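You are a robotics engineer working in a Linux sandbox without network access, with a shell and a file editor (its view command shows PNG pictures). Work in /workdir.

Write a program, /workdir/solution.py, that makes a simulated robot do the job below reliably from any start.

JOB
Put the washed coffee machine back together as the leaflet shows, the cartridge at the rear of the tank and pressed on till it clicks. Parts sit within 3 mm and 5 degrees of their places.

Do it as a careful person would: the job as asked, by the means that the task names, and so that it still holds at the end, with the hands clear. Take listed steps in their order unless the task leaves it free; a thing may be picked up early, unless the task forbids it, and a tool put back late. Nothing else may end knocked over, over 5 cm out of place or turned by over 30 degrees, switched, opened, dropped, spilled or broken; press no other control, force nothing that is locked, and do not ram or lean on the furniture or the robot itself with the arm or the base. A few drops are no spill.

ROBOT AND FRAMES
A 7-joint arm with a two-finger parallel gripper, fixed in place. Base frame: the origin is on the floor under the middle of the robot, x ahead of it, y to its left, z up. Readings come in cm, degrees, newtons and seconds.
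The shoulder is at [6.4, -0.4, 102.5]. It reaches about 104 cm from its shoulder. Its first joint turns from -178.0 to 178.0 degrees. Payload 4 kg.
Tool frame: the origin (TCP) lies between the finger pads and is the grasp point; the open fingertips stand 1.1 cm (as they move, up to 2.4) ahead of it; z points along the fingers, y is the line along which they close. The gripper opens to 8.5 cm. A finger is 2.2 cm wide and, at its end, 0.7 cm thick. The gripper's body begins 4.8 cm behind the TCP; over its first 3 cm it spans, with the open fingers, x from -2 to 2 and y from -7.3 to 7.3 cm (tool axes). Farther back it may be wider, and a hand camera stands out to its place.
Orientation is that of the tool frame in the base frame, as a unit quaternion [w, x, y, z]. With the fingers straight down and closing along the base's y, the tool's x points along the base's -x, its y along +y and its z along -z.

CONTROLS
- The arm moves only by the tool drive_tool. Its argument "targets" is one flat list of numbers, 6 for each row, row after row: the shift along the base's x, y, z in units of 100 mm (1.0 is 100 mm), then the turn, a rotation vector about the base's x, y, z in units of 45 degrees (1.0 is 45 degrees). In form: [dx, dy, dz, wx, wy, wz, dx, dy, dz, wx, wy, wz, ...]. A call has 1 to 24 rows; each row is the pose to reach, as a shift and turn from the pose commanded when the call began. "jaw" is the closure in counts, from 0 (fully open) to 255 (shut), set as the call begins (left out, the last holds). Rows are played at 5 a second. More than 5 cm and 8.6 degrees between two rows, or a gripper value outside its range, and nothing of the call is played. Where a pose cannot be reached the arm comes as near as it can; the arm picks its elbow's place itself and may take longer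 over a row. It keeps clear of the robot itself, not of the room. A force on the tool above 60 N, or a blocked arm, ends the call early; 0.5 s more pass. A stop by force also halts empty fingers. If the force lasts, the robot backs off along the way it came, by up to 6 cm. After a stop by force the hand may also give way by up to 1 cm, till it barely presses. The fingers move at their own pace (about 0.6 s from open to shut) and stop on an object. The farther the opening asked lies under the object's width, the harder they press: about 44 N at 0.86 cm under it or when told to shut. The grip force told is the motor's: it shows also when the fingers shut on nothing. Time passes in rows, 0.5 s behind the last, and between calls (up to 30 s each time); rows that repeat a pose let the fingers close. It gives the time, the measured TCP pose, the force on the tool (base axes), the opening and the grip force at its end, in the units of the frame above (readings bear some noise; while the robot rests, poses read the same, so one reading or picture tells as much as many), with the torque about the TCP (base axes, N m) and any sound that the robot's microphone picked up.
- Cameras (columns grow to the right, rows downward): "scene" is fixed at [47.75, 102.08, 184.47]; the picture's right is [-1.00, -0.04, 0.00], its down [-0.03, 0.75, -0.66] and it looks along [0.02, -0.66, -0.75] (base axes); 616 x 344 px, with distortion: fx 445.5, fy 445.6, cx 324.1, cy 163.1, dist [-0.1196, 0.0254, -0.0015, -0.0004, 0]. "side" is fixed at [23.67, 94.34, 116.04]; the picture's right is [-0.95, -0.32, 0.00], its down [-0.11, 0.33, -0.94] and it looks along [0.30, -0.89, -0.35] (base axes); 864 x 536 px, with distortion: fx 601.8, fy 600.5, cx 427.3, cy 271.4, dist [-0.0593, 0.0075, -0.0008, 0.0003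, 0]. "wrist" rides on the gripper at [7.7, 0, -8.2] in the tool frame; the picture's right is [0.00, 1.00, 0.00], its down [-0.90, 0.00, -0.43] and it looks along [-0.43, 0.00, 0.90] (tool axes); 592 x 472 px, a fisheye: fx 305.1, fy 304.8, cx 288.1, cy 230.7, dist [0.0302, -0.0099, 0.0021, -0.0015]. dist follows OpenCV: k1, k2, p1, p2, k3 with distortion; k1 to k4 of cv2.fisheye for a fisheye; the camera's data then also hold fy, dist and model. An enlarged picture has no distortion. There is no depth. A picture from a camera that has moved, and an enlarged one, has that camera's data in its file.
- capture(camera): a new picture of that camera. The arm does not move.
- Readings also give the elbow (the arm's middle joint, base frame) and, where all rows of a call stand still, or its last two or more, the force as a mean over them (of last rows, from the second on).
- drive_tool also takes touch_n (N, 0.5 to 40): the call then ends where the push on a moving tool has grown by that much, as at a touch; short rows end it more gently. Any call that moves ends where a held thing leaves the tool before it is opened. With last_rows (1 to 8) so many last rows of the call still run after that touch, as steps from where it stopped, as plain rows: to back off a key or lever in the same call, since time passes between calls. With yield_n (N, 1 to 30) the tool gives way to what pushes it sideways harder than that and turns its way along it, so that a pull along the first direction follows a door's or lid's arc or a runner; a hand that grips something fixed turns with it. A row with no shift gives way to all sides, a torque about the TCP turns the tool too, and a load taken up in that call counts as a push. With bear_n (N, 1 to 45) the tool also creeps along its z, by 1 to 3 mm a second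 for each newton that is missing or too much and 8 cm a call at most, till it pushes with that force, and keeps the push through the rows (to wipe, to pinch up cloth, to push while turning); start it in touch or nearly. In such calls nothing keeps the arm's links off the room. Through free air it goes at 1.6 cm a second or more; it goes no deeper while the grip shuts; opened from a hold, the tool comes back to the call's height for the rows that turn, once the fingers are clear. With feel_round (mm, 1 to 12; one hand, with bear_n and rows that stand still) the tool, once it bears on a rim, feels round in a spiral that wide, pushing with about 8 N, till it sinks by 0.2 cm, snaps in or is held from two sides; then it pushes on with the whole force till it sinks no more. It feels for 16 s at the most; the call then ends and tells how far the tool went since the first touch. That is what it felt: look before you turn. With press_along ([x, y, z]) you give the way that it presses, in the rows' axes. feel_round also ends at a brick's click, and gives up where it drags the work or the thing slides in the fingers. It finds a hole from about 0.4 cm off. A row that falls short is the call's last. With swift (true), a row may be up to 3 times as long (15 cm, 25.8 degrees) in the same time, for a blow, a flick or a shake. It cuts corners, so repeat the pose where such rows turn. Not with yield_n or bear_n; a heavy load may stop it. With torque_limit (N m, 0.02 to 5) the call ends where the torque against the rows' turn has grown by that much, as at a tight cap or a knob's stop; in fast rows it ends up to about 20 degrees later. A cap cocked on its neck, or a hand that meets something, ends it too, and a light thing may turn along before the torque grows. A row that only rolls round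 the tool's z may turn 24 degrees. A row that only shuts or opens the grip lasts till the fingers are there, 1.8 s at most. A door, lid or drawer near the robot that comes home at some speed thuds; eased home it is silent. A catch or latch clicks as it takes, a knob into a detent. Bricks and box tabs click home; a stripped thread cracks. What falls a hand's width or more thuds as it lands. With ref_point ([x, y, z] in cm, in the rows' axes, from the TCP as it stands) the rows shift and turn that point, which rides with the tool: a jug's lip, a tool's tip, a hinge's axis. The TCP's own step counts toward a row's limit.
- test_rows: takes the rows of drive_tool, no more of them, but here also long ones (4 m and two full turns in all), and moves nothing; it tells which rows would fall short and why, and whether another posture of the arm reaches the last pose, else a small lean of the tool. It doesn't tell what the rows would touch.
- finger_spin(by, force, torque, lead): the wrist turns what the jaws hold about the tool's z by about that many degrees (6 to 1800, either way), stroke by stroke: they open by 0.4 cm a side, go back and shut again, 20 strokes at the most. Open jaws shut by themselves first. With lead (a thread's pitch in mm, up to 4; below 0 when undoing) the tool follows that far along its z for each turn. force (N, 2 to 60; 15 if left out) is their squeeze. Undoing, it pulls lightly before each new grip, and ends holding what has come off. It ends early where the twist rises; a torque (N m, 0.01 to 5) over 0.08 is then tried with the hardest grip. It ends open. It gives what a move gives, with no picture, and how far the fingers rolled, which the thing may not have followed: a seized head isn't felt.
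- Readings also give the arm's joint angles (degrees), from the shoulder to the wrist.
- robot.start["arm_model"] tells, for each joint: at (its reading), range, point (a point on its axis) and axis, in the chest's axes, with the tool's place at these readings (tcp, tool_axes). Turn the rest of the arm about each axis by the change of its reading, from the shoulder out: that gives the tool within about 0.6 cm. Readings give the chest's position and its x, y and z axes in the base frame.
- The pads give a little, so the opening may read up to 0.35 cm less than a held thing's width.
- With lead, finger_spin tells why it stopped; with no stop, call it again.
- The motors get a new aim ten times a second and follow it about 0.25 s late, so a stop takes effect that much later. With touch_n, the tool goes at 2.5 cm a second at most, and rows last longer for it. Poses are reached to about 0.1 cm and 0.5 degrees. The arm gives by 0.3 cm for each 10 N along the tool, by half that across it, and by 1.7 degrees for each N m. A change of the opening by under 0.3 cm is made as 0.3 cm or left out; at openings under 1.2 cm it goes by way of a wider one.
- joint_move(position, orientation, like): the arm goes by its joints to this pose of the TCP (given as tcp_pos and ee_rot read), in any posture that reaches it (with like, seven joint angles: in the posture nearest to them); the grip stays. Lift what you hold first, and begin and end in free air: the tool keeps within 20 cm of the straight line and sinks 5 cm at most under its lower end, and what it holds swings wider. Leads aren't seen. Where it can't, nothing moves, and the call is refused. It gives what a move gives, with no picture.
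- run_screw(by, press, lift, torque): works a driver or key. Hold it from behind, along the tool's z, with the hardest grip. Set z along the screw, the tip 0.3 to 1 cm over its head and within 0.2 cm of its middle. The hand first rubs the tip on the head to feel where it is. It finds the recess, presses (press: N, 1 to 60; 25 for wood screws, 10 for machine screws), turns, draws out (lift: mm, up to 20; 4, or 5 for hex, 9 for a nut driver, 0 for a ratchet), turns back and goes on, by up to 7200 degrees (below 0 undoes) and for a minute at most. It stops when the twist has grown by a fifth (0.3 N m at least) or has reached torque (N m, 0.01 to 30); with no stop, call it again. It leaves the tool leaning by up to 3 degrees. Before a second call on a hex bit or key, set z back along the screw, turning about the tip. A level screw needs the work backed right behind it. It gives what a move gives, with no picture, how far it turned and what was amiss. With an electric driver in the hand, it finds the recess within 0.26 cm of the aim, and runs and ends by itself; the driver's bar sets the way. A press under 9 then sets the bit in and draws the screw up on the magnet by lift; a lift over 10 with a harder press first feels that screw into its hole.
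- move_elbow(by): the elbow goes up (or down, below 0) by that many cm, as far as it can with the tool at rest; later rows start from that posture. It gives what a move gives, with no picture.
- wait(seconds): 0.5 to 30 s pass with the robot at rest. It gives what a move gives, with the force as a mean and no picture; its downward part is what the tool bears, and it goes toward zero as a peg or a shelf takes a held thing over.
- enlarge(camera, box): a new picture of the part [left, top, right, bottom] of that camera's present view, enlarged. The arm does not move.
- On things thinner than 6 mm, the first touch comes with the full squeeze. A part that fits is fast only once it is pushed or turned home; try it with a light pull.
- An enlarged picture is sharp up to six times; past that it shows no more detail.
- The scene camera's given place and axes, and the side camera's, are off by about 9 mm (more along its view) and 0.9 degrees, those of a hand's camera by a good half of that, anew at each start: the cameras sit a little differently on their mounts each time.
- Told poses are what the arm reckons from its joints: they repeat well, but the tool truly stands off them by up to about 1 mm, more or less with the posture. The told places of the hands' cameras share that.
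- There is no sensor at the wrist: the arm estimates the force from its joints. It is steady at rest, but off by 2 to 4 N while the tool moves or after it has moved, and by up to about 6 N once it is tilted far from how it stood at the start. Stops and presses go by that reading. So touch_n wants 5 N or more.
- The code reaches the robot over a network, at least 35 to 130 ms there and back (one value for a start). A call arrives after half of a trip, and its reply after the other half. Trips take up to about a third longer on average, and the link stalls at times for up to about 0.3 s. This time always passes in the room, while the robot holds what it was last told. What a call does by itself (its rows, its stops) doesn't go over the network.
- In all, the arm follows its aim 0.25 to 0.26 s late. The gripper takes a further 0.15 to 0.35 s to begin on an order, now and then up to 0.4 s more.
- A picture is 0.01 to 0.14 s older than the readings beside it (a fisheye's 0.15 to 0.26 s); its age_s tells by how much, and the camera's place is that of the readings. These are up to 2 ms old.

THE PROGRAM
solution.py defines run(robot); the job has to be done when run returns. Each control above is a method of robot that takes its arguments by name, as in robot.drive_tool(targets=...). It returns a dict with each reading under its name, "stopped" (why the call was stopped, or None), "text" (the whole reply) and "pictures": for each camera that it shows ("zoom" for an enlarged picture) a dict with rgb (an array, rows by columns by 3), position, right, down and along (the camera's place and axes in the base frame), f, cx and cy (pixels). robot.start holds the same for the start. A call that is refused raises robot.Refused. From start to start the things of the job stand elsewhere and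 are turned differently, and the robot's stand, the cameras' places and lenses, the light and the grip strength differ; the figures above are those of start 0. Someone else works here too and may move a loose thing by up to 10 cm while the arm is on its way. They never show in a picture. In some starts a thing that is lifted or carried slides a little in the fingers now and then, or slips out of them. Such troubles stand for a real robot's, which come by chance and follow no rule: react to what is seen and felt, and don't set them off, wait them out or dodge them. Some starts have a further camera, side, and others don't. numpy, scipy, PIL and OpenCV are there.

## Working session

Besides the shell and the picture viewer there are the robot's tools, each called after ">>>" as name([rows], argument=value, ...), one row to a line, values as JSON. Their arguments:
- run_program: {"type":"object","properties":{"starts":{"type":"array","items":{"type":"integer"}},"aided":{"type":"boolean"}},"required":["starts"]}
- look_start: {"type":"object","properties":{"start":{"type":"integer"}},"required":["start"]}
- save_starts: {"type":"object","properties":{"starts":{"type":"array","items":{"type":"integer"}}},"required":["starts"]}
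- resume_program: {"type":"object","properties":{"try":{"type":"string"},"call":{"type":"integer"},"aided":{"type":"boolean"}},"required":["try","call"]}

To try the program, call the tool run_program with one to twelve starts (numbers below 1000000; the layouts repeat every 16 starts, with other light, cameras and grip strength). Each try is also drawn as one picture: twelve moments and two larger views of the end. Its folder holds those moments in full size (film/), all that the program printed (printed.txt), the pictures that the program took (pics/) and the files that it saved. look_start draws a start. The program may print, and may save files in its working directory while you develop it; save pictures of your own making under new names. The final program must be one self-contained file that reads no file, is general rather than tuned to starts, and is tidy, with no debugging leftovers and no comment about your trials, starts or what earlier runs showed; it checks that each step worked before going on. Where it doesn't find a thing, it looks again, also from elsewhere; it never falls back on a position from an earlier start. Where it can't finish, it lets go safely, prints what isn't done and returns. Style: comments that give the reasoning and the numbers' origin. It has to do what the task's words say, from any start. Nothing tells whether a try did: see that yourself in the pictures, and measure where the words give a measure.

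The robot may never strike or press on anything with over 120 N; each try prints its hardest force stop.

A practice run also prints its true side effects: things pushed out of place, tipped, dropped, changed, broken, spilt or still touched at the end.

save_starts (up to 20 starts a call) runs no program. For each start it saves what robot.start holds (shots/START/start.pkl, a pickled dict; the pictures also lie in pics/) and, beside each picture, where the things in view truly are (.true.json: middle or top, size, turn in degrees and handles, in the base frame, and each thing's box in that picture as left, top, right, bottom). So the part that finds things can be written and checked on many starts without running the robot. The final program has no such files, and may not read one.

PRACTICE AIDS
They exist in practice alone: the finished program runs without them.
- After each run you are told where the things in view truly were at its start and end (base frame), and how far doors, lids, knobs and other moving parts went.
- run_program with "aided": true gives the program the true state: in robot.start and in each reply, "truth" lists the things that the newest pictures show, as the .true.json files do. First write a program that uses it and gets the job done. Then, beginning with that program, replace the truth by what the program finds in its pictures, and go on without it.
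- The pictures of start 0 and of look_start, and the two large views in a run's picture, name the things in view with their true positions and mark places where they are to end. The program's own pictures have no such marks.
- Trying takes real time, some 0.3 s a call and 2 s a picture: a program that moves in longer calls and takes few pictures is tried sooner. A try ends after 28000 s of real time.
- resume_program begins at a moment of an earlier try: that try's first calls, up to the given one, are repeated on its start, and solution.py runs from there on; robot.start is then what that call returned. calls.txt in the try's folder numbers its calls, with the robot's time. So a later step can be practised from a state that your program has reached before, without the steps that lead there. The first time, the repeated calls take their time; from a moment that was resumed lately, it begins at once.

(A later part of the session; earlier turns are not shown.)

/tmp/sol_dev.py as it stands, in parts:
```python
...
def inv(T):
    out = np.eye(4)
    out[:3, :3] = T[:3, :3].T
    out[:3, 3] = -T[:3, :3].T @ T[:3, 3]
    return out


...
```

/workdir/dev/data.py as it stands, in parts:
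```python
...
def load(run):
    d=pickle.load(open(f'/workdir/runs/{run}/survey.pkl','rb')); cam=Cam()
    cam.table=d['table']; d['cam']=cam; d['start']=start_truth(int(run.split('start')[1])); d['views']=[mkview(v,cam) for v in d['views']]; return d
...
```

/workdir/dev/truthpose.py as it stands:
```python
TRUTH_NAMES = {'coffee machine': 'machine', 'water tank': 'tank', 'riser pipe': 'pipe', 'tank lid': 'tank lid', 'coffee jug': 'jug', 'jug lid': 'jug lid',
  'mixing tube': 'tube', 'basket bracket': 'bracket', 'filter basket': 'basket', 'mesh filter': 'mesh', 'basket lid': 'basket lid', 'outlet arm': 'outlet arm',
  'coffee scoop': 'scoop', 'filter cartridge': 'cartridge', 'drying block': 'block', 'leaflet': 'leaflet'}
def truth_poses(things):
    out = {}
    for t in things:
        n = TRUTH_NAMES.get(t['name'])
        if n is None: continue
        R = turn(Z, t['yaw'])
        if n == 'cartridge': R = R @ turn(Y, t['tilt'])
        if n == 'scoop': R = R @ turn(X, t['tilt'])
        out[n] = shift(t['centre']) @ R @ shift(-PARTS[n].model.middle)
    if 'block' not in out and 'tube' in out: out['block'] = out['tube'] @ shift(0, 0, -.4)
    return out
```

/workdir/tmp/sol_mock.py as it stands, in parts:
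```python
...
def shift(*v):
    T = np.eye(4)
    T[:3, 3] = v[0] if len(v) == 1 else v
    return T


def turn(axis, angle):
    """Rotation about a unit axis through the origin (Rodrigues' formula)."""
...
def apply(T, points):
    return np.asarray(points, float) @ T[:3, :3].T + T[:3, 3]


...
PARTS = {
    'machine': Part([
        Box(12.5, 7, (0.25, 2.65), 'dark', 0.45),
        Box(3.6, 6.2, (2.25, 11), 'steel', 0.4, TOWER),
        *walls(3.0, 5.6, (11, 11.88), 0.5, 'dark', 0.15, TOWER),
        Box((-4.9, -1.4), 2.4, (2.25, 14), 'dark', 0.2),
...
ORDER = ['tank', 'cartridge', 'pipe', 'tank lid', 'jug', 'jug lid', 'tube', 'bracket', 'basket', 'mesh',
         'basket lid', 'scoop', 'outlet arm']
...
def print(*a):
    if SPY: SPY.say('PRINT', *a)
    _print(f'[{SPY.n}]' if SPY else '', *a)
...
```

```bash
cd /workdir; cat dev/ends.py | head -30; cat > dev/t_final.py <<'E'
import sys,glob,pickle,os
from t_route import *
exec(open('/workdir/dev/truthpose.py').read())
cache='/workdir/tmp/final.pkl'; R_=pickle.load(open(cache,'rb')) if os.path.exists(cache) else {}
for f in sorted(glob.glob('/workdir/runs/02[4589]_*/shots.pkl')+glob.glob('/workdir/runs/03[02-9]_*/shots.pkl')+glob.glob('/workdir/runs/04*/shots.pkl')):
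    if f in R_: continue
    s=pickle.load(open(f,'rb'))['shots'][-1]; R_[f]=dict(things=s['things'],poses=s['poses'],checked=s['extra'].get('checked'),mount=s['mount'])
pickle.dump(R_,open(cache,'wb'))
first=sys.argv[1] if len(sys.argv)>1 else '0'
E={n:[] for n in ORDER}; B={n:[] for n in ORDER}; names=[]
for f,s in R_.items():
    if f[14:17]<first or len(s['checked'] or {})<13 or not s['things']: continue
    T={TRUTH_NAMES.get(k):t for k,t in s['things'].items()}; m=T['machine']
    M=shift(m['centre'])@turn(Z,m['yaw'])@shift(-PARTS['machine'].model.middle-[0,0.2,-0.125]); names.append(f[14:27])
    for n in ORDER:
        p=PARTS[n]; E[n].append(apply(inv(M),T[n]['centre'])-apply(p.seat,p.model.middle))
        B[n].append(apply(inv(s['poses']['machine'])@s['poses'][n],p.model.middle)-apply(p.seat,p.model.middle))
print(len(names))
for n in ORDER:
    e=np.array(E[n]); b=np.array(B[n]); ok=np.linalg.norm(e,axis=1)<0.8; e=e[ok]; b=b[ok]; c=e-np.median(e,0)
    r=np.linalg.norm(c[:,:2],axis=1)
    print(f'{n:11s} mean',e.mean(0).round(2),'sd',e.std(0).round(2),'believed',b.mean(0).round(2),'sd(e-b)',(e-b).std(0).round(2),'r90 %.2f max %.2f'%(np.percentile(r,90),r.max()),np.array(names)[ok][r.argmax()])
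E
cd dev; python3 t_final.py
```

```text
"""ends.py RUNPREFIX.. : true end offsets (machine frame) of each part"""
from show import *
np.set_printoptions(suppress=True, precision=2, linewidth=220)
rows={}
runs=[r for p in sys.argv[1:] for r in sorted(glob.glob(f'/workdir/runs/{p}*'))]
for r in runs:
    try: d=pickle.load(open(r+'/shots.pkl','rb'))
    except Exception: continue
    st=d['shots'][-1]; T={TRUTH_NAMES.get(k):t for k,t in st['things'].items()}
    if 'machine' not in T: continue
    m=T['machine']
    # yaw from the believed pose is finer than the rounded truth
    yaw=heading(st['poses']['machine'][:3,0]); yaw=np.clip(m['yaw']+wrap(yaw-m['yaw']),m['yaw']-.5,m['yaw']+.5)
    M=shift(m['centre'])@turn(Z,yaw)@shift(-PARTS['machine'].model.middle-[0,.2,-.125])
    for n in ORDER:
        p=PARTS[n]; t=T.get(n)
        if t is None: continue
        dd=apply(inv(M),t['centre'])-apply(p.seat,p.model.middle)
        if np.linalg.norm(dd)<1.5: rows.setdefault(n,[]).append((r.split('start')[-1],dd))
for n,v in rows.items():
    a=np.array([x for _,x in v])
    print(f'{n:11s} mean {a.mean(0)} sd {a.std(0)} max {np.linalg.norm(a,axis=1).max():.2f} |',' '.join(f'{s}:({x[0]*10:.1f},{x[1]*10:.1f})' for s,x in v) if len(v)<14 else '')
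61
tank        mean [-0.01 -0.    0.  ] sd [0.07 0.06 0.  ] believed [-0.  0.  0.] sd(e-b) [0.07 0.07 0.  ] r90 0.15 max 0.21 033_start1159
cartridge   mean [0.01 0.02 0.08] sd [0.07 0.08 0.05] believed [-0.01  0.03 -0.  ] sd(e-b) [0.07 0.07 0.05] r90 0.16 max 0.31 024_start1039
pipe        mean [-0.01 -0.01  0.  ] sd [0.06 0.07 0.  ] believed [-0.01 -0.   -0.  ] sd(e-b) [0.07 0.08 0.  ] r90 0.15 max 0.24 032_start1151
tank lid    mean [-0.02  0.01 -0.07] sd [0.08 0.08 0.  ] believed [-0.01  0.    0.  ] sd(e-b) [0.05 0.06 0.04] r90 0.16 max 0.26 032_start1151
jug         mean [ 0.11  0.01 -0.03] sd [0.06 0.07 0.02] believed [0.   0.01 0.  ] sd(e-b) [0.05 0.07 0.03] r90 0.16 max 0.27 028_start1119
jug lid     mean [-0.02  0.01  0.  ] sd [0.07 0.08 0.02] believed [-0.    0.01 -0.  ] sd(e-b) [0.06 0.06 0.02] r90 0.15 max 0.30 033_start1153
tube        mean [-0.01  0.01  0.  ] sd [0.07 0.08 0.02] believed [ 0.01  0.01 -0.  ] sd(e-b) [0.06 0.06 0.02] r90 0.15 max 0.25 033_start1150
bracket     mean [-0.    0.01 -0.09] sd [0.04 0.04 0.  ] believed [ 0.02 -0.   -0.07] sd(e-b) [0.05 0.05 0.04] r90 0.08 max 0.15 024_start1038
basket      mean [-0.07 -0.   -0.07] sd [0.06 0.06 0.  ] believed [ 0.03  0.   -0.  ] sd(e-b) [0.08 0.08 0.  ] r90 0.15 max 0.27 033_start1159
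mesh        mean [-0.03 -0.   -0.03] sd [0.09 0.07 0.  ] believed [0.02 0.02 0.  ] sd(e-b) [0.1  0.08 0.  ] r90 0.17 max 0.24 032_start1145
basket lid  mean [ 0.01 -0.   -0.03] sd [0.07 0.08 0.  ] believed [ 0.    0.02 -0.  ] sd(e-b) [0.05 0.06 0.03] r90 0.18 max 0.35 032_start1151
scoop       mean [ 0.   -0.01 -0.08] sd [0.06 0.06 0.04] believed [ 0.04 -0.06 -0.  ] sd(e-b) [0.05 0.06 0.04] r90 0.14 max 0.19 033_start1152
outlet arm  mean [-0.01 -0.01 -0.1 ] sd [0.1  0.07 0.  ] believed [ 0.02  0.   -0.08] sd(e-b) [0.07 0.05 0.03] r90 0.19 max 0.46 032_start1151
```

View /workdir/start0/pics/000_side.png

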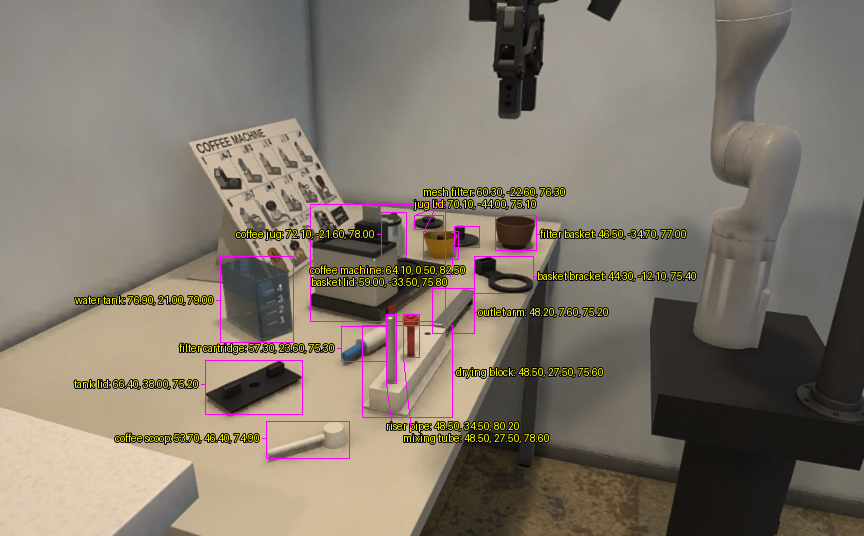

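```bash
cd /workdir; grep -n "put jug lid\|take tube" runs/033_start1153/log.txt | head; a=$(grep -m1 "> put jug lid" runs/033_start1153/log.txt | sed 's/\[ *\([0-9]*\).*/\1/'); W=190 ./lg 033_start1153 $a $((a+85)) ' fit |joint|> travel|> refit|> settle|> measure|drive [0-9] {.touch_n.: 12|view' | grep -v "take\|next_step" | grep -n "jug\|lower\|TOUCH\|tube\|machine" | cut -c1-190 | head -60; grep "measure.*jug" runs/033_start1153/log.txt | tail -3
```

```text
1005:[ 301  572.0] > put jug lid
1042:[ 316  597.3] < put jug lid: d[-0.04  0.14 -2.05] yaw 0.0 tilt 0.0/0; machine: d[-0.08  0.01 -0.15] yaw -0.4 tilt 0.0/0 (1.6s)
1054:[ 317  597.3] > take tube
1094:[ 331  622.4] < take tube: d[-0.1  -0.04 -0.12] yaw 0.0 tilt 0.6/1; machine: d[-0.11 -0.1  -0.15] yaw -0.7 tilt 0.0/0 (2.7s)
1:[ 301 572.0] < refit_held True jug lid: d[ 0.07 -0.01 -0.13] yaw 0.0 tilt 0.1/0 (0.1s)
2:[ 301 572.0] > put jug lid
6:[ 308 585.9] < refit 0.4167964125541454 machine: d[-0.13 0.3 -0.15] yaw -0.2 tilt 0.0/0 (0.2s)
7:[ 310 587.7] > line_up jug lid
8:[ 311 587.7] < refit_held True jug lid: d[-0.02 0.06 -0.1 ] yaw 0.0 tilt 0.3/0 (0.1s)
9:[ 311 587.7] < refit 0.35649623815704334 machine: d[-0.08 0.01 -0.15] yaw -0.4 tilt 0.0/0 (0.1s)
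10:[ 311 587.7] < line_up None jug lid: d[-0.02 0.06 -0.1 ] yaw 0.0 tilt 0.3/0; machine: d[-0.08 0.01 -0.15] yaw -0.4 tilt 0.0/0 (0.2s)
12:[ 312 589.1] > lower jug lid
15:[ 314 593.6] < lower 0 (0.0s)
19:[ 316 597.3] < put jug lid: d[-0.04 0.14 -2.05] yaw 0.0 tilt 0.0/0; machine: d[-0.08 0.01 -0.15] yaw -0.4 tilt 0.0/0 (1.6s)
20:[ 316 597.3] > sits jug lid
21:[ 317 597.3] < settle 0.8954920448857188 jug lid: d[-0.1 0.07 -0.15] yaw 0.0 tilt 0.0/0 (0.1s)
22:[ 317 597.3] < measure (np.float64(0.8954920448857188), np.True_) jug lid: d[-0.1 0.07 -0.15] yaw 0.0 tilt 0.0/0 (0.1s)
23:[ 317 597.3] < sits True jug lid: d[-0.1 0.07 -0.15] yaw 0.0 tilt 0.0/0 (0.2s)
27:[ 322 606.0] < refit 0.1922454751782673 machine: d[-0.11 -0.1 -0.15] yaw -0.7 tilt 0.0/0 (0.2s)
28:[ 325 612.3] < refit 0.08290012596222707 tube: d[-0.06 -0.03 -0.1 ] yaw 0.0 tilt 0.1/0 (0.0s)
30:[ 327 615.3] < refit 0.04837405940441106 tube: d[-0.03 -0.05 -0.1 ] yaw 0.0 tilt 0.2/0 (0.0s)
34:[ 331 622.4] < refit_held True tube: d[-0.1 -0.04 -0.12] yaw 0.0 tilt 0.6/1 (0.0s)
35:[ 331 622.4] > put tube
37:[ 336 643.2] < refit 0.16170642436847368 machine: d[-0.07 -0.05 -0.15] yaw -0.3 tilt 0.0/0 (0.3s)
38:[ 338 648.2] > line_up tube
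39:[ 339 648.2] < refit_held True tube: d[ 0.05 -0.02 -0.15] yaw 0.0 tilt 0.4/0 (0.1s)
40:[ 339 648.2] < refit 0.04743896881598222 machine: d[-0.05 -0.08 -0.15] yaw -0.3 tilt 0.0/0 (0.2s)
41:[ 339 648.2] < settle 0.8301721896541467 jug lid: d[-0.02 -0.05 -0.15] yaw 0.0 tilt 0.0/0 (0.1s)
42:[ 339 648.2] < line_up None tube: d[ 0.05 -0.02 -0.15] yaw 0.0 tilt 0.4/0; jug lid: d[-0.02 -0.05 -0.15] yaw 0.0 tilt 0.0/0 (0.3s)
44:[ 340 649.7] > lower tube
48:[ 343 659.4] < lower 0 (0.0s)
52:[ 345 662.9] < put tube: d[ 0.28 0.05 -8.95] yaw 0.0 tilt 0.0/0; machine: d[-0.05 -0.08 -0.15] yaw -0.3 tilt 0.0/0 (2.4s)
53:[ 345 662.9] > sits tube
54:[ 346 662.9] < settle 0.8381689556555209 tube: d[ 0.01 0.04 -0.15] yaw 0.0 tilt 0.2/0 (0.1s)
55:[ 346 662.9] < measure (np.float64(0.8381689556555209), np.True_) tube: d[ 0.01 0.04 -0.15] yaw 0.0 tilt 0.2/0 (0.1s)
56:[ 346 662.9] < sits True tube: d[ 0.01 0.04 -0.15] yaw 0.0 tilt 0.2/0 (0.1s)
70:[ 366 701.1] < refit 0.17476445952953099 machine: d[-0.1 0.06 -0.15] yaw -0.2 tilt 0.0/0 (0.3s)
73:[ 369 702.4] < refit 0.12325616085078889 machine: d[-0.1 -0.03 -0.15] yaw -0.3 tilt 0.0/0 (0.3s)
74:[ 369 702.4] < line_up None bracket: d[-0.08 -0.12 -0.16] yaw -0.2 tilt 0.2/0; machine: d[-0.1 -0.03 -0.15] yaw -0.3 tilt 0.0/0 (0.4s)
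76:[ 370 703.9] > lower bracket
79:[ 372 710.0] < lower 0 (0.0s)
83:[ 374 713.5] < put bracket: d[-0.09 -0.01 -4.36] yaw -0.3 tilt 0.0/0; machine: d[-0.1 -0.03 -0.15] yaw -0.3 tilt 0.0/0 (2.2s)
[ 317  597.3]  < measure (np.float64(0.8954920448857188), np.True_) jug lid: d[-0.1   0.07 -0.15] yaw 0.0 tilt 0.0/0 (0.1s)
[ 596 1141.2]  > measure jug
[ 596 1141.2]  < measure (np.float64(0.7710923202367764), np.True_) jug: d[ 0.03  0.16 -0.12] yaw -0.3 tilt 0.0/0 (0.2s)
```

```bash
cd /workdir; sed -n 114,190p src/b_parts.py; W=170 ./lg 033_start1146 440 530 ' fit |joint|> travel|> refit|> settle|> measure|view|drive [0-9] {.touch_n.: 12|> find|> line|> next' | grep -v "< refit " | head -90
```

```text
    'tank lid': Part(
        [Box(2.9, 5.5, (0.55, 0.83), 'dark'), Box(2.52, 5.13, (0, 0.55), 'dark'),
         ring(0.73, 1.0, 0.55, 0.831, 'dark')]
        + [Box(0.58, (s * 2.23, s * 4.58), (0.6, 2.44), 'dark', 0.16) for s in (-1, 1)],
        downs=(-Z, Z, (0.57, 0, 0.82)), turns=2, seat=(-8.5, 0, 20.45), carrier='tank', guide='pipe',
        depth=2.7, rim=0.55, play=(0.13, 0, 1.5), loose=True,
        sites=[Site((0, 3.4, 2.0), X, 1.16), Site((0, 3.4, 2.0), Y, 2.35, 1.0),
               Site((0, 3.5, 0.69), X, 5.8, 3.0), Site((2.3, 0, 0.41), Z, 0.83, 3.0)]),
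    'jug': Part(
        [Lathe([(0, 0), (4.6, 0), (4.6, 5.16), (3.7, 7.15), (0, 7.15)], 'glass'),
         ring(3.63, 3.73, 7.19, 7.96, 'dark'), Box((3.7, 4.28), 0.58, (6.84, 7.87), 'dark')]
        + [rod(0.58, 0, np.linalg.norm(np.subtract(b, a)), 'dark', 0, along(a, b))
           for a, b in zip(JUG_HANDLE, JUG_HANDLE[1:])],
        downs=(-Z, Z, (0.52, 0.85, 0), (0.52, -0.85, 0)), seat=(5, 0, 2.65), depth=1.0, rim=0.45,
        play=(0.15, 0, 5),
        sites=[Site((0, 0, 7.65), radial(a), 7.46, abs(a - 90) / 100) for a in range(30, 151, 15)]
        + [Site((6.9, 0, 6.9), Y, 1.16, 3.0), Site((7.6, 0, 4), Y, 1.16, 3.0)]),
    'jug lid': Part(
        [Lathe([(0.56, 0), (3.09, 0), (3.09, 0.75), (3.8, 0.75), (3.8, 1.1), (1.6, 1.1), (1.6, 2.2),
                (0.72, 2.2), (0.56, 2.04)], 'dark')],
        downs=(-Z, Z, (0.45, 0, 0.89)), turns=0, seat=(5, 0, 9.9), depth=0.8, play=(0.4, 0, 0),
        sites=[Site((0, 0, 1.9), Y, 3.2), Site((0, 0, 0.92), Y, 7.6, 3.0), Site((3.0, 0, 0.55), Z, 1.1, 3.0)]),
    'tube': Part(
        [rod(0.49, 0, 7.56, 'red', 0.1),
         Lathe([(0.39, 7.56), (1.1, 7.56), (1.1, 8.5), (0.7, 8.5), (0.39, 8.23)], 'red')],
        downs=((1, 0, -0.08), Z, -Z), turns=0, seat=(5, 0, 4.55), carrier='jug lid', depth=7.6, fall=1.0,
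        loose=True,
        sites=[Site((0, 0, 8.3), Y, 2.2), Site((0, 0, 5.2), Y, 0.98, 0.5)]),
    'bracket': Part(
        [*walls(0.74, 1.55, (0, 2.78), 0.37, 'dark'), Box((1.1, 4.5), 1.57, (0, 0.79), 'dark'),
         Lathe([(3.11, 0), (4.3, 0), (4.3, 0.79), (3.23, 0.79), (3.11, 0.67)], 'dark', shift(8, 0, 0))],
        downs=(-Z, (0.18, 0, 1), (-0.3, 1, 0), (-0.3, -1, 0)), seat=(-3, 0, 14), depth=3.0,
        sites=[Site((0, 0, 2.1), Y, 3.84), Site((0, 0, 2.1), X, 2.22, 0.5), Site((2.6, 0, 0.55), Y, 3.14, 1.5)]
        + [Site((8, 0, 0.55) + 3.7 * radial(a), radial(a), 1.3, 3.0) for a in range(-135, 136, 45)]
        + [Site((8, 0, 0.4) + 3.7 * radial(a), Z, 0.79, 3.0) for a in (-90, 0, 90)]),
    # The bracket sags by a degree on its post, so what it carries sits 0.13 cm low.
    'basket': Part(
        [Lathe([(0, 0), (2.79, 0), (3.02, 1.42), (3.73, 1.42), (4.51, 6), (4.21, 6), (3.46, 1.7),
                (2.7, 1.7), (2.7, 0.41), (0, 0.41)], 'brown')],
        downs=(-Z, Z, (1, 0, -0.17)), turns=0, seat=(5, 0, 13.27), carrier='bracket', depth=1.6,
        # Flat pads on the curved wall stand 0.15 cm wider than it is thick.
        sites=[Site((4.2, 0, 5.5), (0.986, 0, -0.168), 0.45), Site((0, 0, 0.8), Y, 5.85, 2.0)]),
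    'mesh': Part(
        [Lathe([(0, 0), (2.2, 0), (3.54, 4.31), (3.7, 4.31), (3.7, 4.61), (3.45, 4.61), (2.1, 0.22),
                (0, 0.22)], 'gold'),
         rod(0.29, 0.2, 3.1, 'dark'), rod(0.7, 3.02, 4.72, 'dark', 0.1)],
        downs=(-Z, Z, (1, 0, -0.35)), turns=0, seat=(5, 0, 13.67), carrier='basket', depth=5.7, rim=1.3,
        play=(0.2, 1, 0), loose=True,
        sites=[Site((0, 0, 4.3), Y, 1.4), Site((0, 0, 4.46), Y, 7.4, 2.0),
               Site((3.35, 0, 4.2), (0.955, 0, -0.297), 0.5, 3.0), Site((0, 0, 0.4), Y, 5.0, 3.0)]),
    # It leans with the basket, so it is set a little back: that brings its knob under the outlet's nozzle.
    'basket lid': Part(
        [Lathe([(0.7, 0), (3.9, 0), (3.9, 0.59), (4.6, 0.59), (4.6, 0.8), (1.18, 0.88), (1.18, 3.7),
                (0.83, 3.7), (0.7, 3.57)], 'dark')],
        downs=(-Z, (0.64, 0, 0.77), Z), turns=0, seat=(4.95, 0, 18.68), depth=0.7, rim=0.6, play=(0.3, 1, 0),
        sites=[Site((0, 0, 3.1), Y, 2.36), Site((3.6, 0, 0.4), Z, 0.8, 3.0), Site((0, 0, 0), Y, 7.8, 3.0)]),
    # The scoop stands on the tip of its handle with the bowl open to the front.
    'scoop': Part(
        [rod(0.4, 0, 6.56, 'white', 0.1), Lathe([(0, -0.9), (1.1, -0.9), (1.6, 0.9), (0, 0.9)], 'white', BOWL)],
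        downs=(-Y, Y, (1, 0.28, -0.16), (-1, 0.28, -0.16), -Z), steady=2, seat=(-2.2, -5.2, 2.65), depth=3.0,
        fall=2.0, play=(0.06, 3, 8),
        sites=[Site((0, 0, 8.75), Y, 1.8)]
        + [Site((0, 0, z), across, 0.8, 0.5 + (z < 3), 0.25) for z in (1.0, 2.0, 3.0, 3.8, 4.6) for across in (X, Y)]
        + [Site((0, 0, 4.4), radial(a), 0.8, 1.2, 0.25) for a in range(0, 180, 15)]),
    'outlet arm': Part(
        [Box((-1.1, 14.6), 1.1, (1.18, 2.4), 'steel', 0.32), ring(0.65, 1.07, 0, 1.18, 'dark'),
         Lathe([(0, 0), (0.52, 0), (0.52, 0.57), (1.06, 0.57), (1.06, 1.18), (0, 1.18)], 'red', shift(NOZZLE))],
        downs=(-Z, Z, Y, -Y), seat=(-8.5, 0, 21.9), carrier='pipe', guide='basket lid', depth=1.3, mark='red',
        loose=True,
        sites=[Site((x, 0, 2.0), Y, 2.2, abs(x - 6.75) / 6) for x in (2.5, 6.75, 11)]
        + [Site((6.75, 0, 1.79), Z, 1.22, 1.0), Site((0, 0, 0.4), X, 2.14, 2.0)]
        + [Site((x, 0, 1.4), Y, 2.2, 2.0) for x in (2.5, 11)]),
}
# These two stand on feet and a prop that their models leave out.
PARTS['machine'].rests = PARTS['leaflet'].rests = [np.eye(4)]

# The leaflet's steps. Its last picture shows both the scoop and the outlet arm.
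[ 440 816.0] . drive 9 {'touch_n': 7.0} [40.43 27.61 81.33] F [ 0.4 -0.7 0.5] w 0.8 q [ 66 46 0 107 54 55 34] TOUCH@5
[ 441 817.0] . drive 2 [40.52 27.98 81.91] F [ 1.1 -0.1 -0.1] w 0.8 q [ 66 45 0 106 52 56 36] 
[ 442 818.3] . drive 4 {'touch_n': 7.0} [40.56 27.99 81.34] F [ 1.3 -0.7 5.2] w 0.8 q [ 66 46 0 106 53 55 34] 
[ 443 820.1] . drive 9 {'touch_n': 7.0} [40.55 27.97 81.35] F [ 1.9 -0.6 1.1] w 0.8 q [ 66 46 0 107 53 55 34] TOUCH@6
[ 444 821.0] . drive 2 [40.12 27.71 81.94] F [ 1.9 -0.1 0. ] w 0.8 q [ 66 45 0 107 53 56 35] 
[ 445 822.6] . drive 5 {'touch_n': 7.0} [40.25 27.86 81.37] F [ 1.6 -0.5 2.3] w 0.8 q [ 67 46 0 107 54 55 34] 
[ 446 824.0] . drive 9 {'touch_n': 7.0} [40.26 27.88 81.37] F [ 0.6 -0.4 -0.6] w 0.8 q [ 66 46 0 107 53 55 35] TOUCH@4
[ 447 825.0] . drive 2 [40.53 27.55 81.92] F [ 1.4 0.7 -1.7] w 0.8 q [ 66 45 0 107 53 56 35] 
[ 448 826.5] . drive 5 {'touch_n': 7.0} [40.6 27.68 81.26] F [ 0.3 -0.2 0.8] w 0.8 q [ 66 46 0 107 54 55 34] 
[ 449 828.4] . drive 9 {'touch_n': 7.0} [40.65 27.69 81.25] F [ 0.2 -0.3 0.5] w 0.8 q [ 66 46 0 107 53 55 35] TOUCH@6
[ 450 829.3] . drive 2 [40.29 28.07 81.78] F [ 0.5 0.4 -0.2] w 0.8 q [ 66 45 0 106 53 56 35] 
[ 451 830.7] . drive 4 {'touch_n': 7.0} [40.31 28.08 81.34] F [0.4 0.9 3. ] w 0.8 q [ 66 46 0 106 53 55 34] 
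[ 452 832.2] . drive 9 {'touch_n': 7.0} [40.29 28.09 81.34] F [0.8 1. 1. ] w 0.8 q [ 66 46 0 106 53 55 34] TOUCH@5
[ 453 833.2] . drive 2 [40.37 27.51 81.94] F [ 1.1 1.7 -0.8] w 0.8 q [ 66 45 0 107 53 56 34] 
[ 454 834.8] . drive 5 {'touch_n': 7.0} [40.26 27.59 81.35] F [ 1.3 -0.2 3.5] w 0.8 q [ 66 45 0 107 53 55 34] 
[ 455 836.2] . drive 9 {'touch_n': 7.0} [40.25 27.6 81.35] F [ 1.8 0.7 -1. ] w 0.8 q [ 66 46 0 107 53 55 34] TOUCH@4
[ 456 837.2] . drive 2 [40.73 27.86 81.89] F [ 1.4 1.5 -0.8] w 0.8 q [ 66 45 0 106 53 56 35] 
[ 457 838.6] . drive 4 {'touch_n': 7.0} [40.66 27.92 81.32] F [0.3 0.7 3.3] w 0.8 q [ 66 46 0 106 54 55 34] 
[ 458 840.2] . drive 9 {'touch_n': 7.0} [40.65 27.94 81.33] F [1.6 1.7 0.2] w 0.8 q [ 66 46 0 107 54 55 34] TOUCH@5
[ 458 840.2] < lower 0.6636067739209466 (0.1s)
[ 459 841.7] . drive 4 {'touch_n': 20} [40.42 27.8 82.65] F [ 0.9 1.2 -2.8] w 0.8 q [ 66 44 -1 106 53 57 36] 
[ 459 841.7] <! put Trouble('the scoop stops 0.7 cm short')
[ 459 841.7] PRINT Trying again: the scoop stops 0.7 cm short.
[ 460 843.3] . drive 4 [40.43 27.76 92.91] F [-0.5 -0.3 -1.9] w 0.8 q [ 63 32 -4 103 47 68 48] 
[ 464 849.2] < find_in_holder False (0.0s)
[ 464 849.2] < find True (0.2s)
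[ 464 849.2] > put scoop
[ 464 849.2] < next_step block[43f2.0 c2.4] block[0 c0.0] machine[0f2.0 c2.6] grips [ 0.02 -0.03 2.34]a0w0.8/c0.0 [0. 0. 8.25]a-90w1.8/c0.7 (2.0s)
[ 471 862.0] < refit_held True scoop: d[-0.58 0.31 0.14] yaw 0.1 tilt 0.1/19 (0.1s)
[ 471 862.0] < line_up None scoop: d[-0.58 0.31 0.14] yaw 0.1 tilt 0.1/19; machine: d[ 0.05 -0.25 0.13] yaw 0.5 tilt 0.0/0 (0.2s)
[ 472 863.5] . drive 3 [40.39 27.89 82.65] F [ 1.7 -0.9 -1.4] w 0.8 q [ 65 44 -2 107 53 57 36] 
[ 472 863.5] > lower scoop
[ 473 865.5] . drive 7 {'touch_n': 7.0} [40.4 27.93 81.34] F [1.2 0.3 3.6] w 0.8 q [ 66 46 -1 107 54 56 33] 
[ 474 867.0] . drive 9 {'touch_n': 7.0} [40.39 27.92 81.34] F [1.1 0.6 1.2] w 0.8 q [ 66 46 -1 107 54 56 33] TOUCH@5
[ 475 868.0] . drive 2 [40.26 27.81 81.93] F [ 0.8 -0.8 -1.6] w 0.8 q [ 65 45 -2 107 53 56 35] 
[ 476 869.7] . drive 5 {'touch_n': 7.0} [40.24 28.01 81.35] F [ 0.5 -1.2 0.9] w 0.8 q [ 66 46 -1 107 54 56 34] TOUCH@5
[ 477 870.7] . drive 2 [40.38 27.66 81.94] F [ 0.3 -0.9 -0.1] w 0.8 q [ 66 45 -1 107 54 57 34] 
[ 478 872.2] . drive 5 {'touch_n': 7.0} [40.43 27.76 81.34] F [ 1.8 -1.3 2.7] w 0.8 q [ 66 46 -1 107 55 55 33] 
[ 479 873.9] . drive 9 {'touch_n': 7.0} [40.35 27.78 81.32] F [ 0.5 -1.1 1.5] w 0.8 q [ 66 46 -1 107 54 56 33] TOUCH@5
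[ 480 874.8] . drive 2 [40.4 27.93 81.89] F [ 0.7 -1.4 -1.4] w 0.8 q [ 65 45 -2 106 54 57 35] 
[ 481 876.2] . drive 4 {'touch_n': 7.0} [40.5 27.99 81.37] F [ 0.1 -1.4 2.8] w 0.8 q [ 65 46 -2 106 54 56 34] 
[ 482 878.0] . drive 9 {'touch_n': 7.0} [40.5 27.97 81.32] F [ 0.5 -0.5 -0.6] w 0.8 q [ 66 46 -1 106 54 56 33] TOUCH@6
[ 483 878.9] . drive 2 [40.09 27.9 81.95] F [ 1. -0.5 -1. ] w 0.8 q [ 65 45 -2 107 53 57 34] 
[ 484 880.5] . drive 5 {'touch_n': 7.0} [40.13 27.8 81.31] F [-0.5 0. 4.3] w 0.8 q [ 65 46 -2 107 54 56 33] 
[ 485 882.1] . drive 9 {'touch_n': 7.0} [40.19 27.77 81.27] F [-0.5 -0.1 0.3] w 0.8 q [ 66 46 -2 107 54 56 33] TOUCH@5
[ 486 883.1] . drive 2 [40.56 27.82 81.83] F [ 0.3 -0.7 -1. ] w 0.8 q [ 65 45 -2 107 54 56 34] 
[ 487 884.5] . drive 4 {'touch_n': 7.0} [40.52 27.77 81.26] F [ 1.9 -0.2 1.6] w 0.8 q [ 65 46 -1 107 55 55 33] 
[ 488 886.4] . drive 9 {'touch_n': 7.0} [40.54 27.77 81.24] F [ 0.8 -0.3 1.2] w 0.8 q [ 65 46 -2 106 54 56 34] TOUCH@6
[ 489 887.4] . drive 2 [40.36 28.04 81.79] F [ 1.8 -0.2 0.7] w 0.8 q [ 65 45 -2 106 54 57 34] 
[ 490 888.7] . drive 4 {'touch_n': 7.0} [40.3 28.16 81.27] F [ 0.9 -0.8 2.8] w 0.8 q [ 65 46 -2 107 54 56 34] 
[ 491 890.6] . drive 9 {'touch_n': 7.0} [40.32 28.07 81.22] F [ 0.4 -0.9 1.8] w 0.8 q [ 66 46 -2 106 54 56 33] TOUCH@6
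[ 492 891.6] . drive 2 [40.2 27.65 81.79] F [ 1.4 1.4 -0.5] w 0.8 q [ 65 45 -2 107 54 56 34] 
[ 493 893.0] . drive 4 {'touch_n': 7.0} [40.25 27.6 81.21] F [1.1 1.9 1.6] w 0.8 q [ 65 46 -2 107 54 56 33] 
[ 494 894.9] . drive 9 {'touch_n': 7.0} [40.25 27.66 81.16] F [1.2 1.1 1.5] w 0.8 q [ 65 46 -2 107 55 56 33] TOUCH@7
[ 495 895.9] . drive 2 [40.63 27.98 81.81] F [0.6 0.8 0.1] w 0.8 q [ 64 45 -2 106 54 56 35] 
[ 496 897.3] . drive 4 {'touch_n': 7.0} [40.63 27.93 81.18] F [0.6 0.2 0.6] w 0.8 q [ 65 46 -2 107 55 56 33] 
[ 497 899.1] . drive 9 {'touch_n': 7.0} [40.62 27.91 81.15] F [ 1. -0.2 0.9] w 0.8 q [ 65 46 -2 106 54 56 34] TOUCH@6
[ 497 899.1] < lower 0.47733976825716695 (0.1s)
[ 498 900.6] . drive 4 {'touch_n': 20} [40.32 27.91 82.68] F [ 1.2 -0.8 0.3] w 0.8 q [ 65 44 -2 107 54 58 34] 
[ 498 900.6] <! put Trouble('the scoop stops 0.5 cm short')
[ 498 900.6] PRINT Trying again: the scoop stops 0.5 cm short.
[ 499 902.2] . drive 4 [40.35 27.86 92.87] F [ 2.1 -1.9 -1.2] w 0.8 q [ 63 33 -5 103 48 68 47] 
[ 503 908.1] < find_in_holder False (0.0s)
[ 503 908.1] < find True (0.2s)
[ 503 908.1] > put scoop
[ 503 908.1] < next_step block[43f2.0 c2.4] block[0 c0.0] machine[0f2.0 c2.6] grips [ 0.03 -0.03 2.35]a0w0.8/c0.0 [0. 0. 8.25]a-90w1.8/c0.7 (2.0s)
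[ 510 921.0] < refit_held True scoop: d[-0.91 0.55 0.1 ] yaw 1.2 tilt 0.7/30 (0.0s)
[ 510 921.0] < line_up None scoop: d[-0.91 0.55 0.1 ] yaw 1.2 tilt 0.7/30; machine: d[ 0.05 -0.25 0.13] yaw 0.5 tilt 0.0/0 (0.1s)
[ 511 922.3] . drive 3 [40.27 27.79 82.82] F [-0.1 -1.4 0.5] w 0.8 q [ 65 44 -2 106 53 58 36] 
[ 511 922.3] > lower scoop
[ 512 924.3] . drive 7 {'touch_n': 7.0} [40.39 27.86 81.41] F [ 0.4 -0.5 0.6] w 0.8 q [ 65 45 -2 106 54 56 35] 
[ 513 926.9] . drive 9 {'touch_n': 7.0} [40.33 27.76 81.13] F [-0.2 0. 1.3] w 0.8 q [ 65 46 -2 107 54 55 34] TOUCH@9
[ 513 926.9] < lower 0 (0.0s)
[ 513 926.9] > let_go
[ 514 928.9] . drive 5 {'jaw': 126} [40.33 27.76 81.13] F [ 0.18 -0.24 0.71] w 4.35 q [ 65 46 -2 107 54 55 34] [('heard', 'thud')]
[ 514 928.9] PRINT HEARD 514 thud None
[ 515 931.3] . drive 9 [37.17 30.27 85.56] F [ 1.4 -0.7 -1.7] w 4.35 q [ 68 41 -5 104 49 63 37] 
[ 516 931.3] <! refit Trouble('the scoop is not where it was')
[ 516 931.3] <! put Trouble('the scoop is not where it was')
[ 516 931.3] PRINT Trying again: the scoop is not where it was.
[ 517 933.3] . drive 3 [37.14 30.27 91.08] F [ 0.8 -0.9 -3. ] w 4.33 q [ 67 35 -6 102 46 69 43] 
[ 519 939.0] . drive 5 {'jaw': 0} [ 36.43 23.92 112.72] F [ 1.61 1.14 -0.14] w 8.53 q [ 42 2 3 91 2 76 -10] 
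[ 521 939.8] < find_in_holder False (0.0s)
[ 521 939.8] < find True (0.2s)
[ 524 942.3] < find_in_holder False (0.3s)
[ 524 942.3] < find True scoop: d[-0.08 -0.09 0.13] yaw -0.2 tilt 90.0/90 (0.5s)
[ 530 954.7] < find True scoop: d[-0.02 -0.08 0.13] yaw -0.2 tilt 90.0/90 (0.5s)
[ 530 954.7] > take scoop
[ 530 954.7] < next_step t[50 c2.3] block[40f0.5 c1.2] block[0 c0.0] machine[0f2.0 c2.6] grips [0. 0.17 3.87]a0w0.8/c1.8 [0. 0. 8.25]a-90w1.8/c0.7 (3.0s)
```

```bash
cd /workdir; ls; wc -l src/*.py; cat build.py; cat dv; cat mocks
```

```text
base.py
build.py
dev
dump.py
dv
dvd
dvn
explore1.py
explore2.py
explore3.py
explore4.py
explore5.py
lg
mocks
mont.py
pics
runs
shots
solution.py
src
start0
tmp
   241 src/a_geometry.py
   248 src/b_parts.py
   488 src/c_vision.py
   221 src/d_arm.py
   174 src/e_scene.py
   253 src/f_plan.py
   508 src/g_look.py
   455 src/h_job.py
  2588 total
"""python3 build.py [extra files]: joins src/[a-f]_*.py (and dev extras) into solution.py"""
import sys,glob,re
files=sorted(glob.glob('/workdir/src/[a-z]_*.py'))+sys.argv[1:]
out=[]
for f in files:
    s=open(f).read()
    s=re.sub(r'^from [a-z]_\w+ import \*\n+','',s,flags=re.M)
    out.append(s.strip('\n')+'\n')
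open('/workdir/solution.py','w').write('\n\n'.join(out))
compile(open('/workdir/solution.py').read(),'solution.py','exec')
print(sum(o.count('\n') for o in out),'lines')
#!/bin/sh
cd /workdir && python3 build.py dev/truthpose.py dev/spy.py
#!/bin/sh
# mocks FROM TO : kinematic mock on these seeds (>=100 shuffled), summary in tmp/mocks.txt
cd /workdir; python3 build.py dev/truthpose.py dev/spy.py >/dev/null; cp solution.py tmp/sol_mock.py
seq $1 $2 | SOL=/workdir/tmp/sol_mock.py OMP_NUM_THREADS=1 xargs -P 2 -I{} sh -c 'python3 dev/mock.py {} 2>&1 | grep -vE "^\[[0-9]+\] *$|cpu|together again" | sort | uniq -c | sort -k2 | cut -c1-150 | tail -5 | sed "s/^/{}: /"; grep -q "Trying\|Stopping\|Trace" tmp/mock{}/log.txt || rm -f tmp/mock{}/shots.pkl' > tmp/mocks.txt
```

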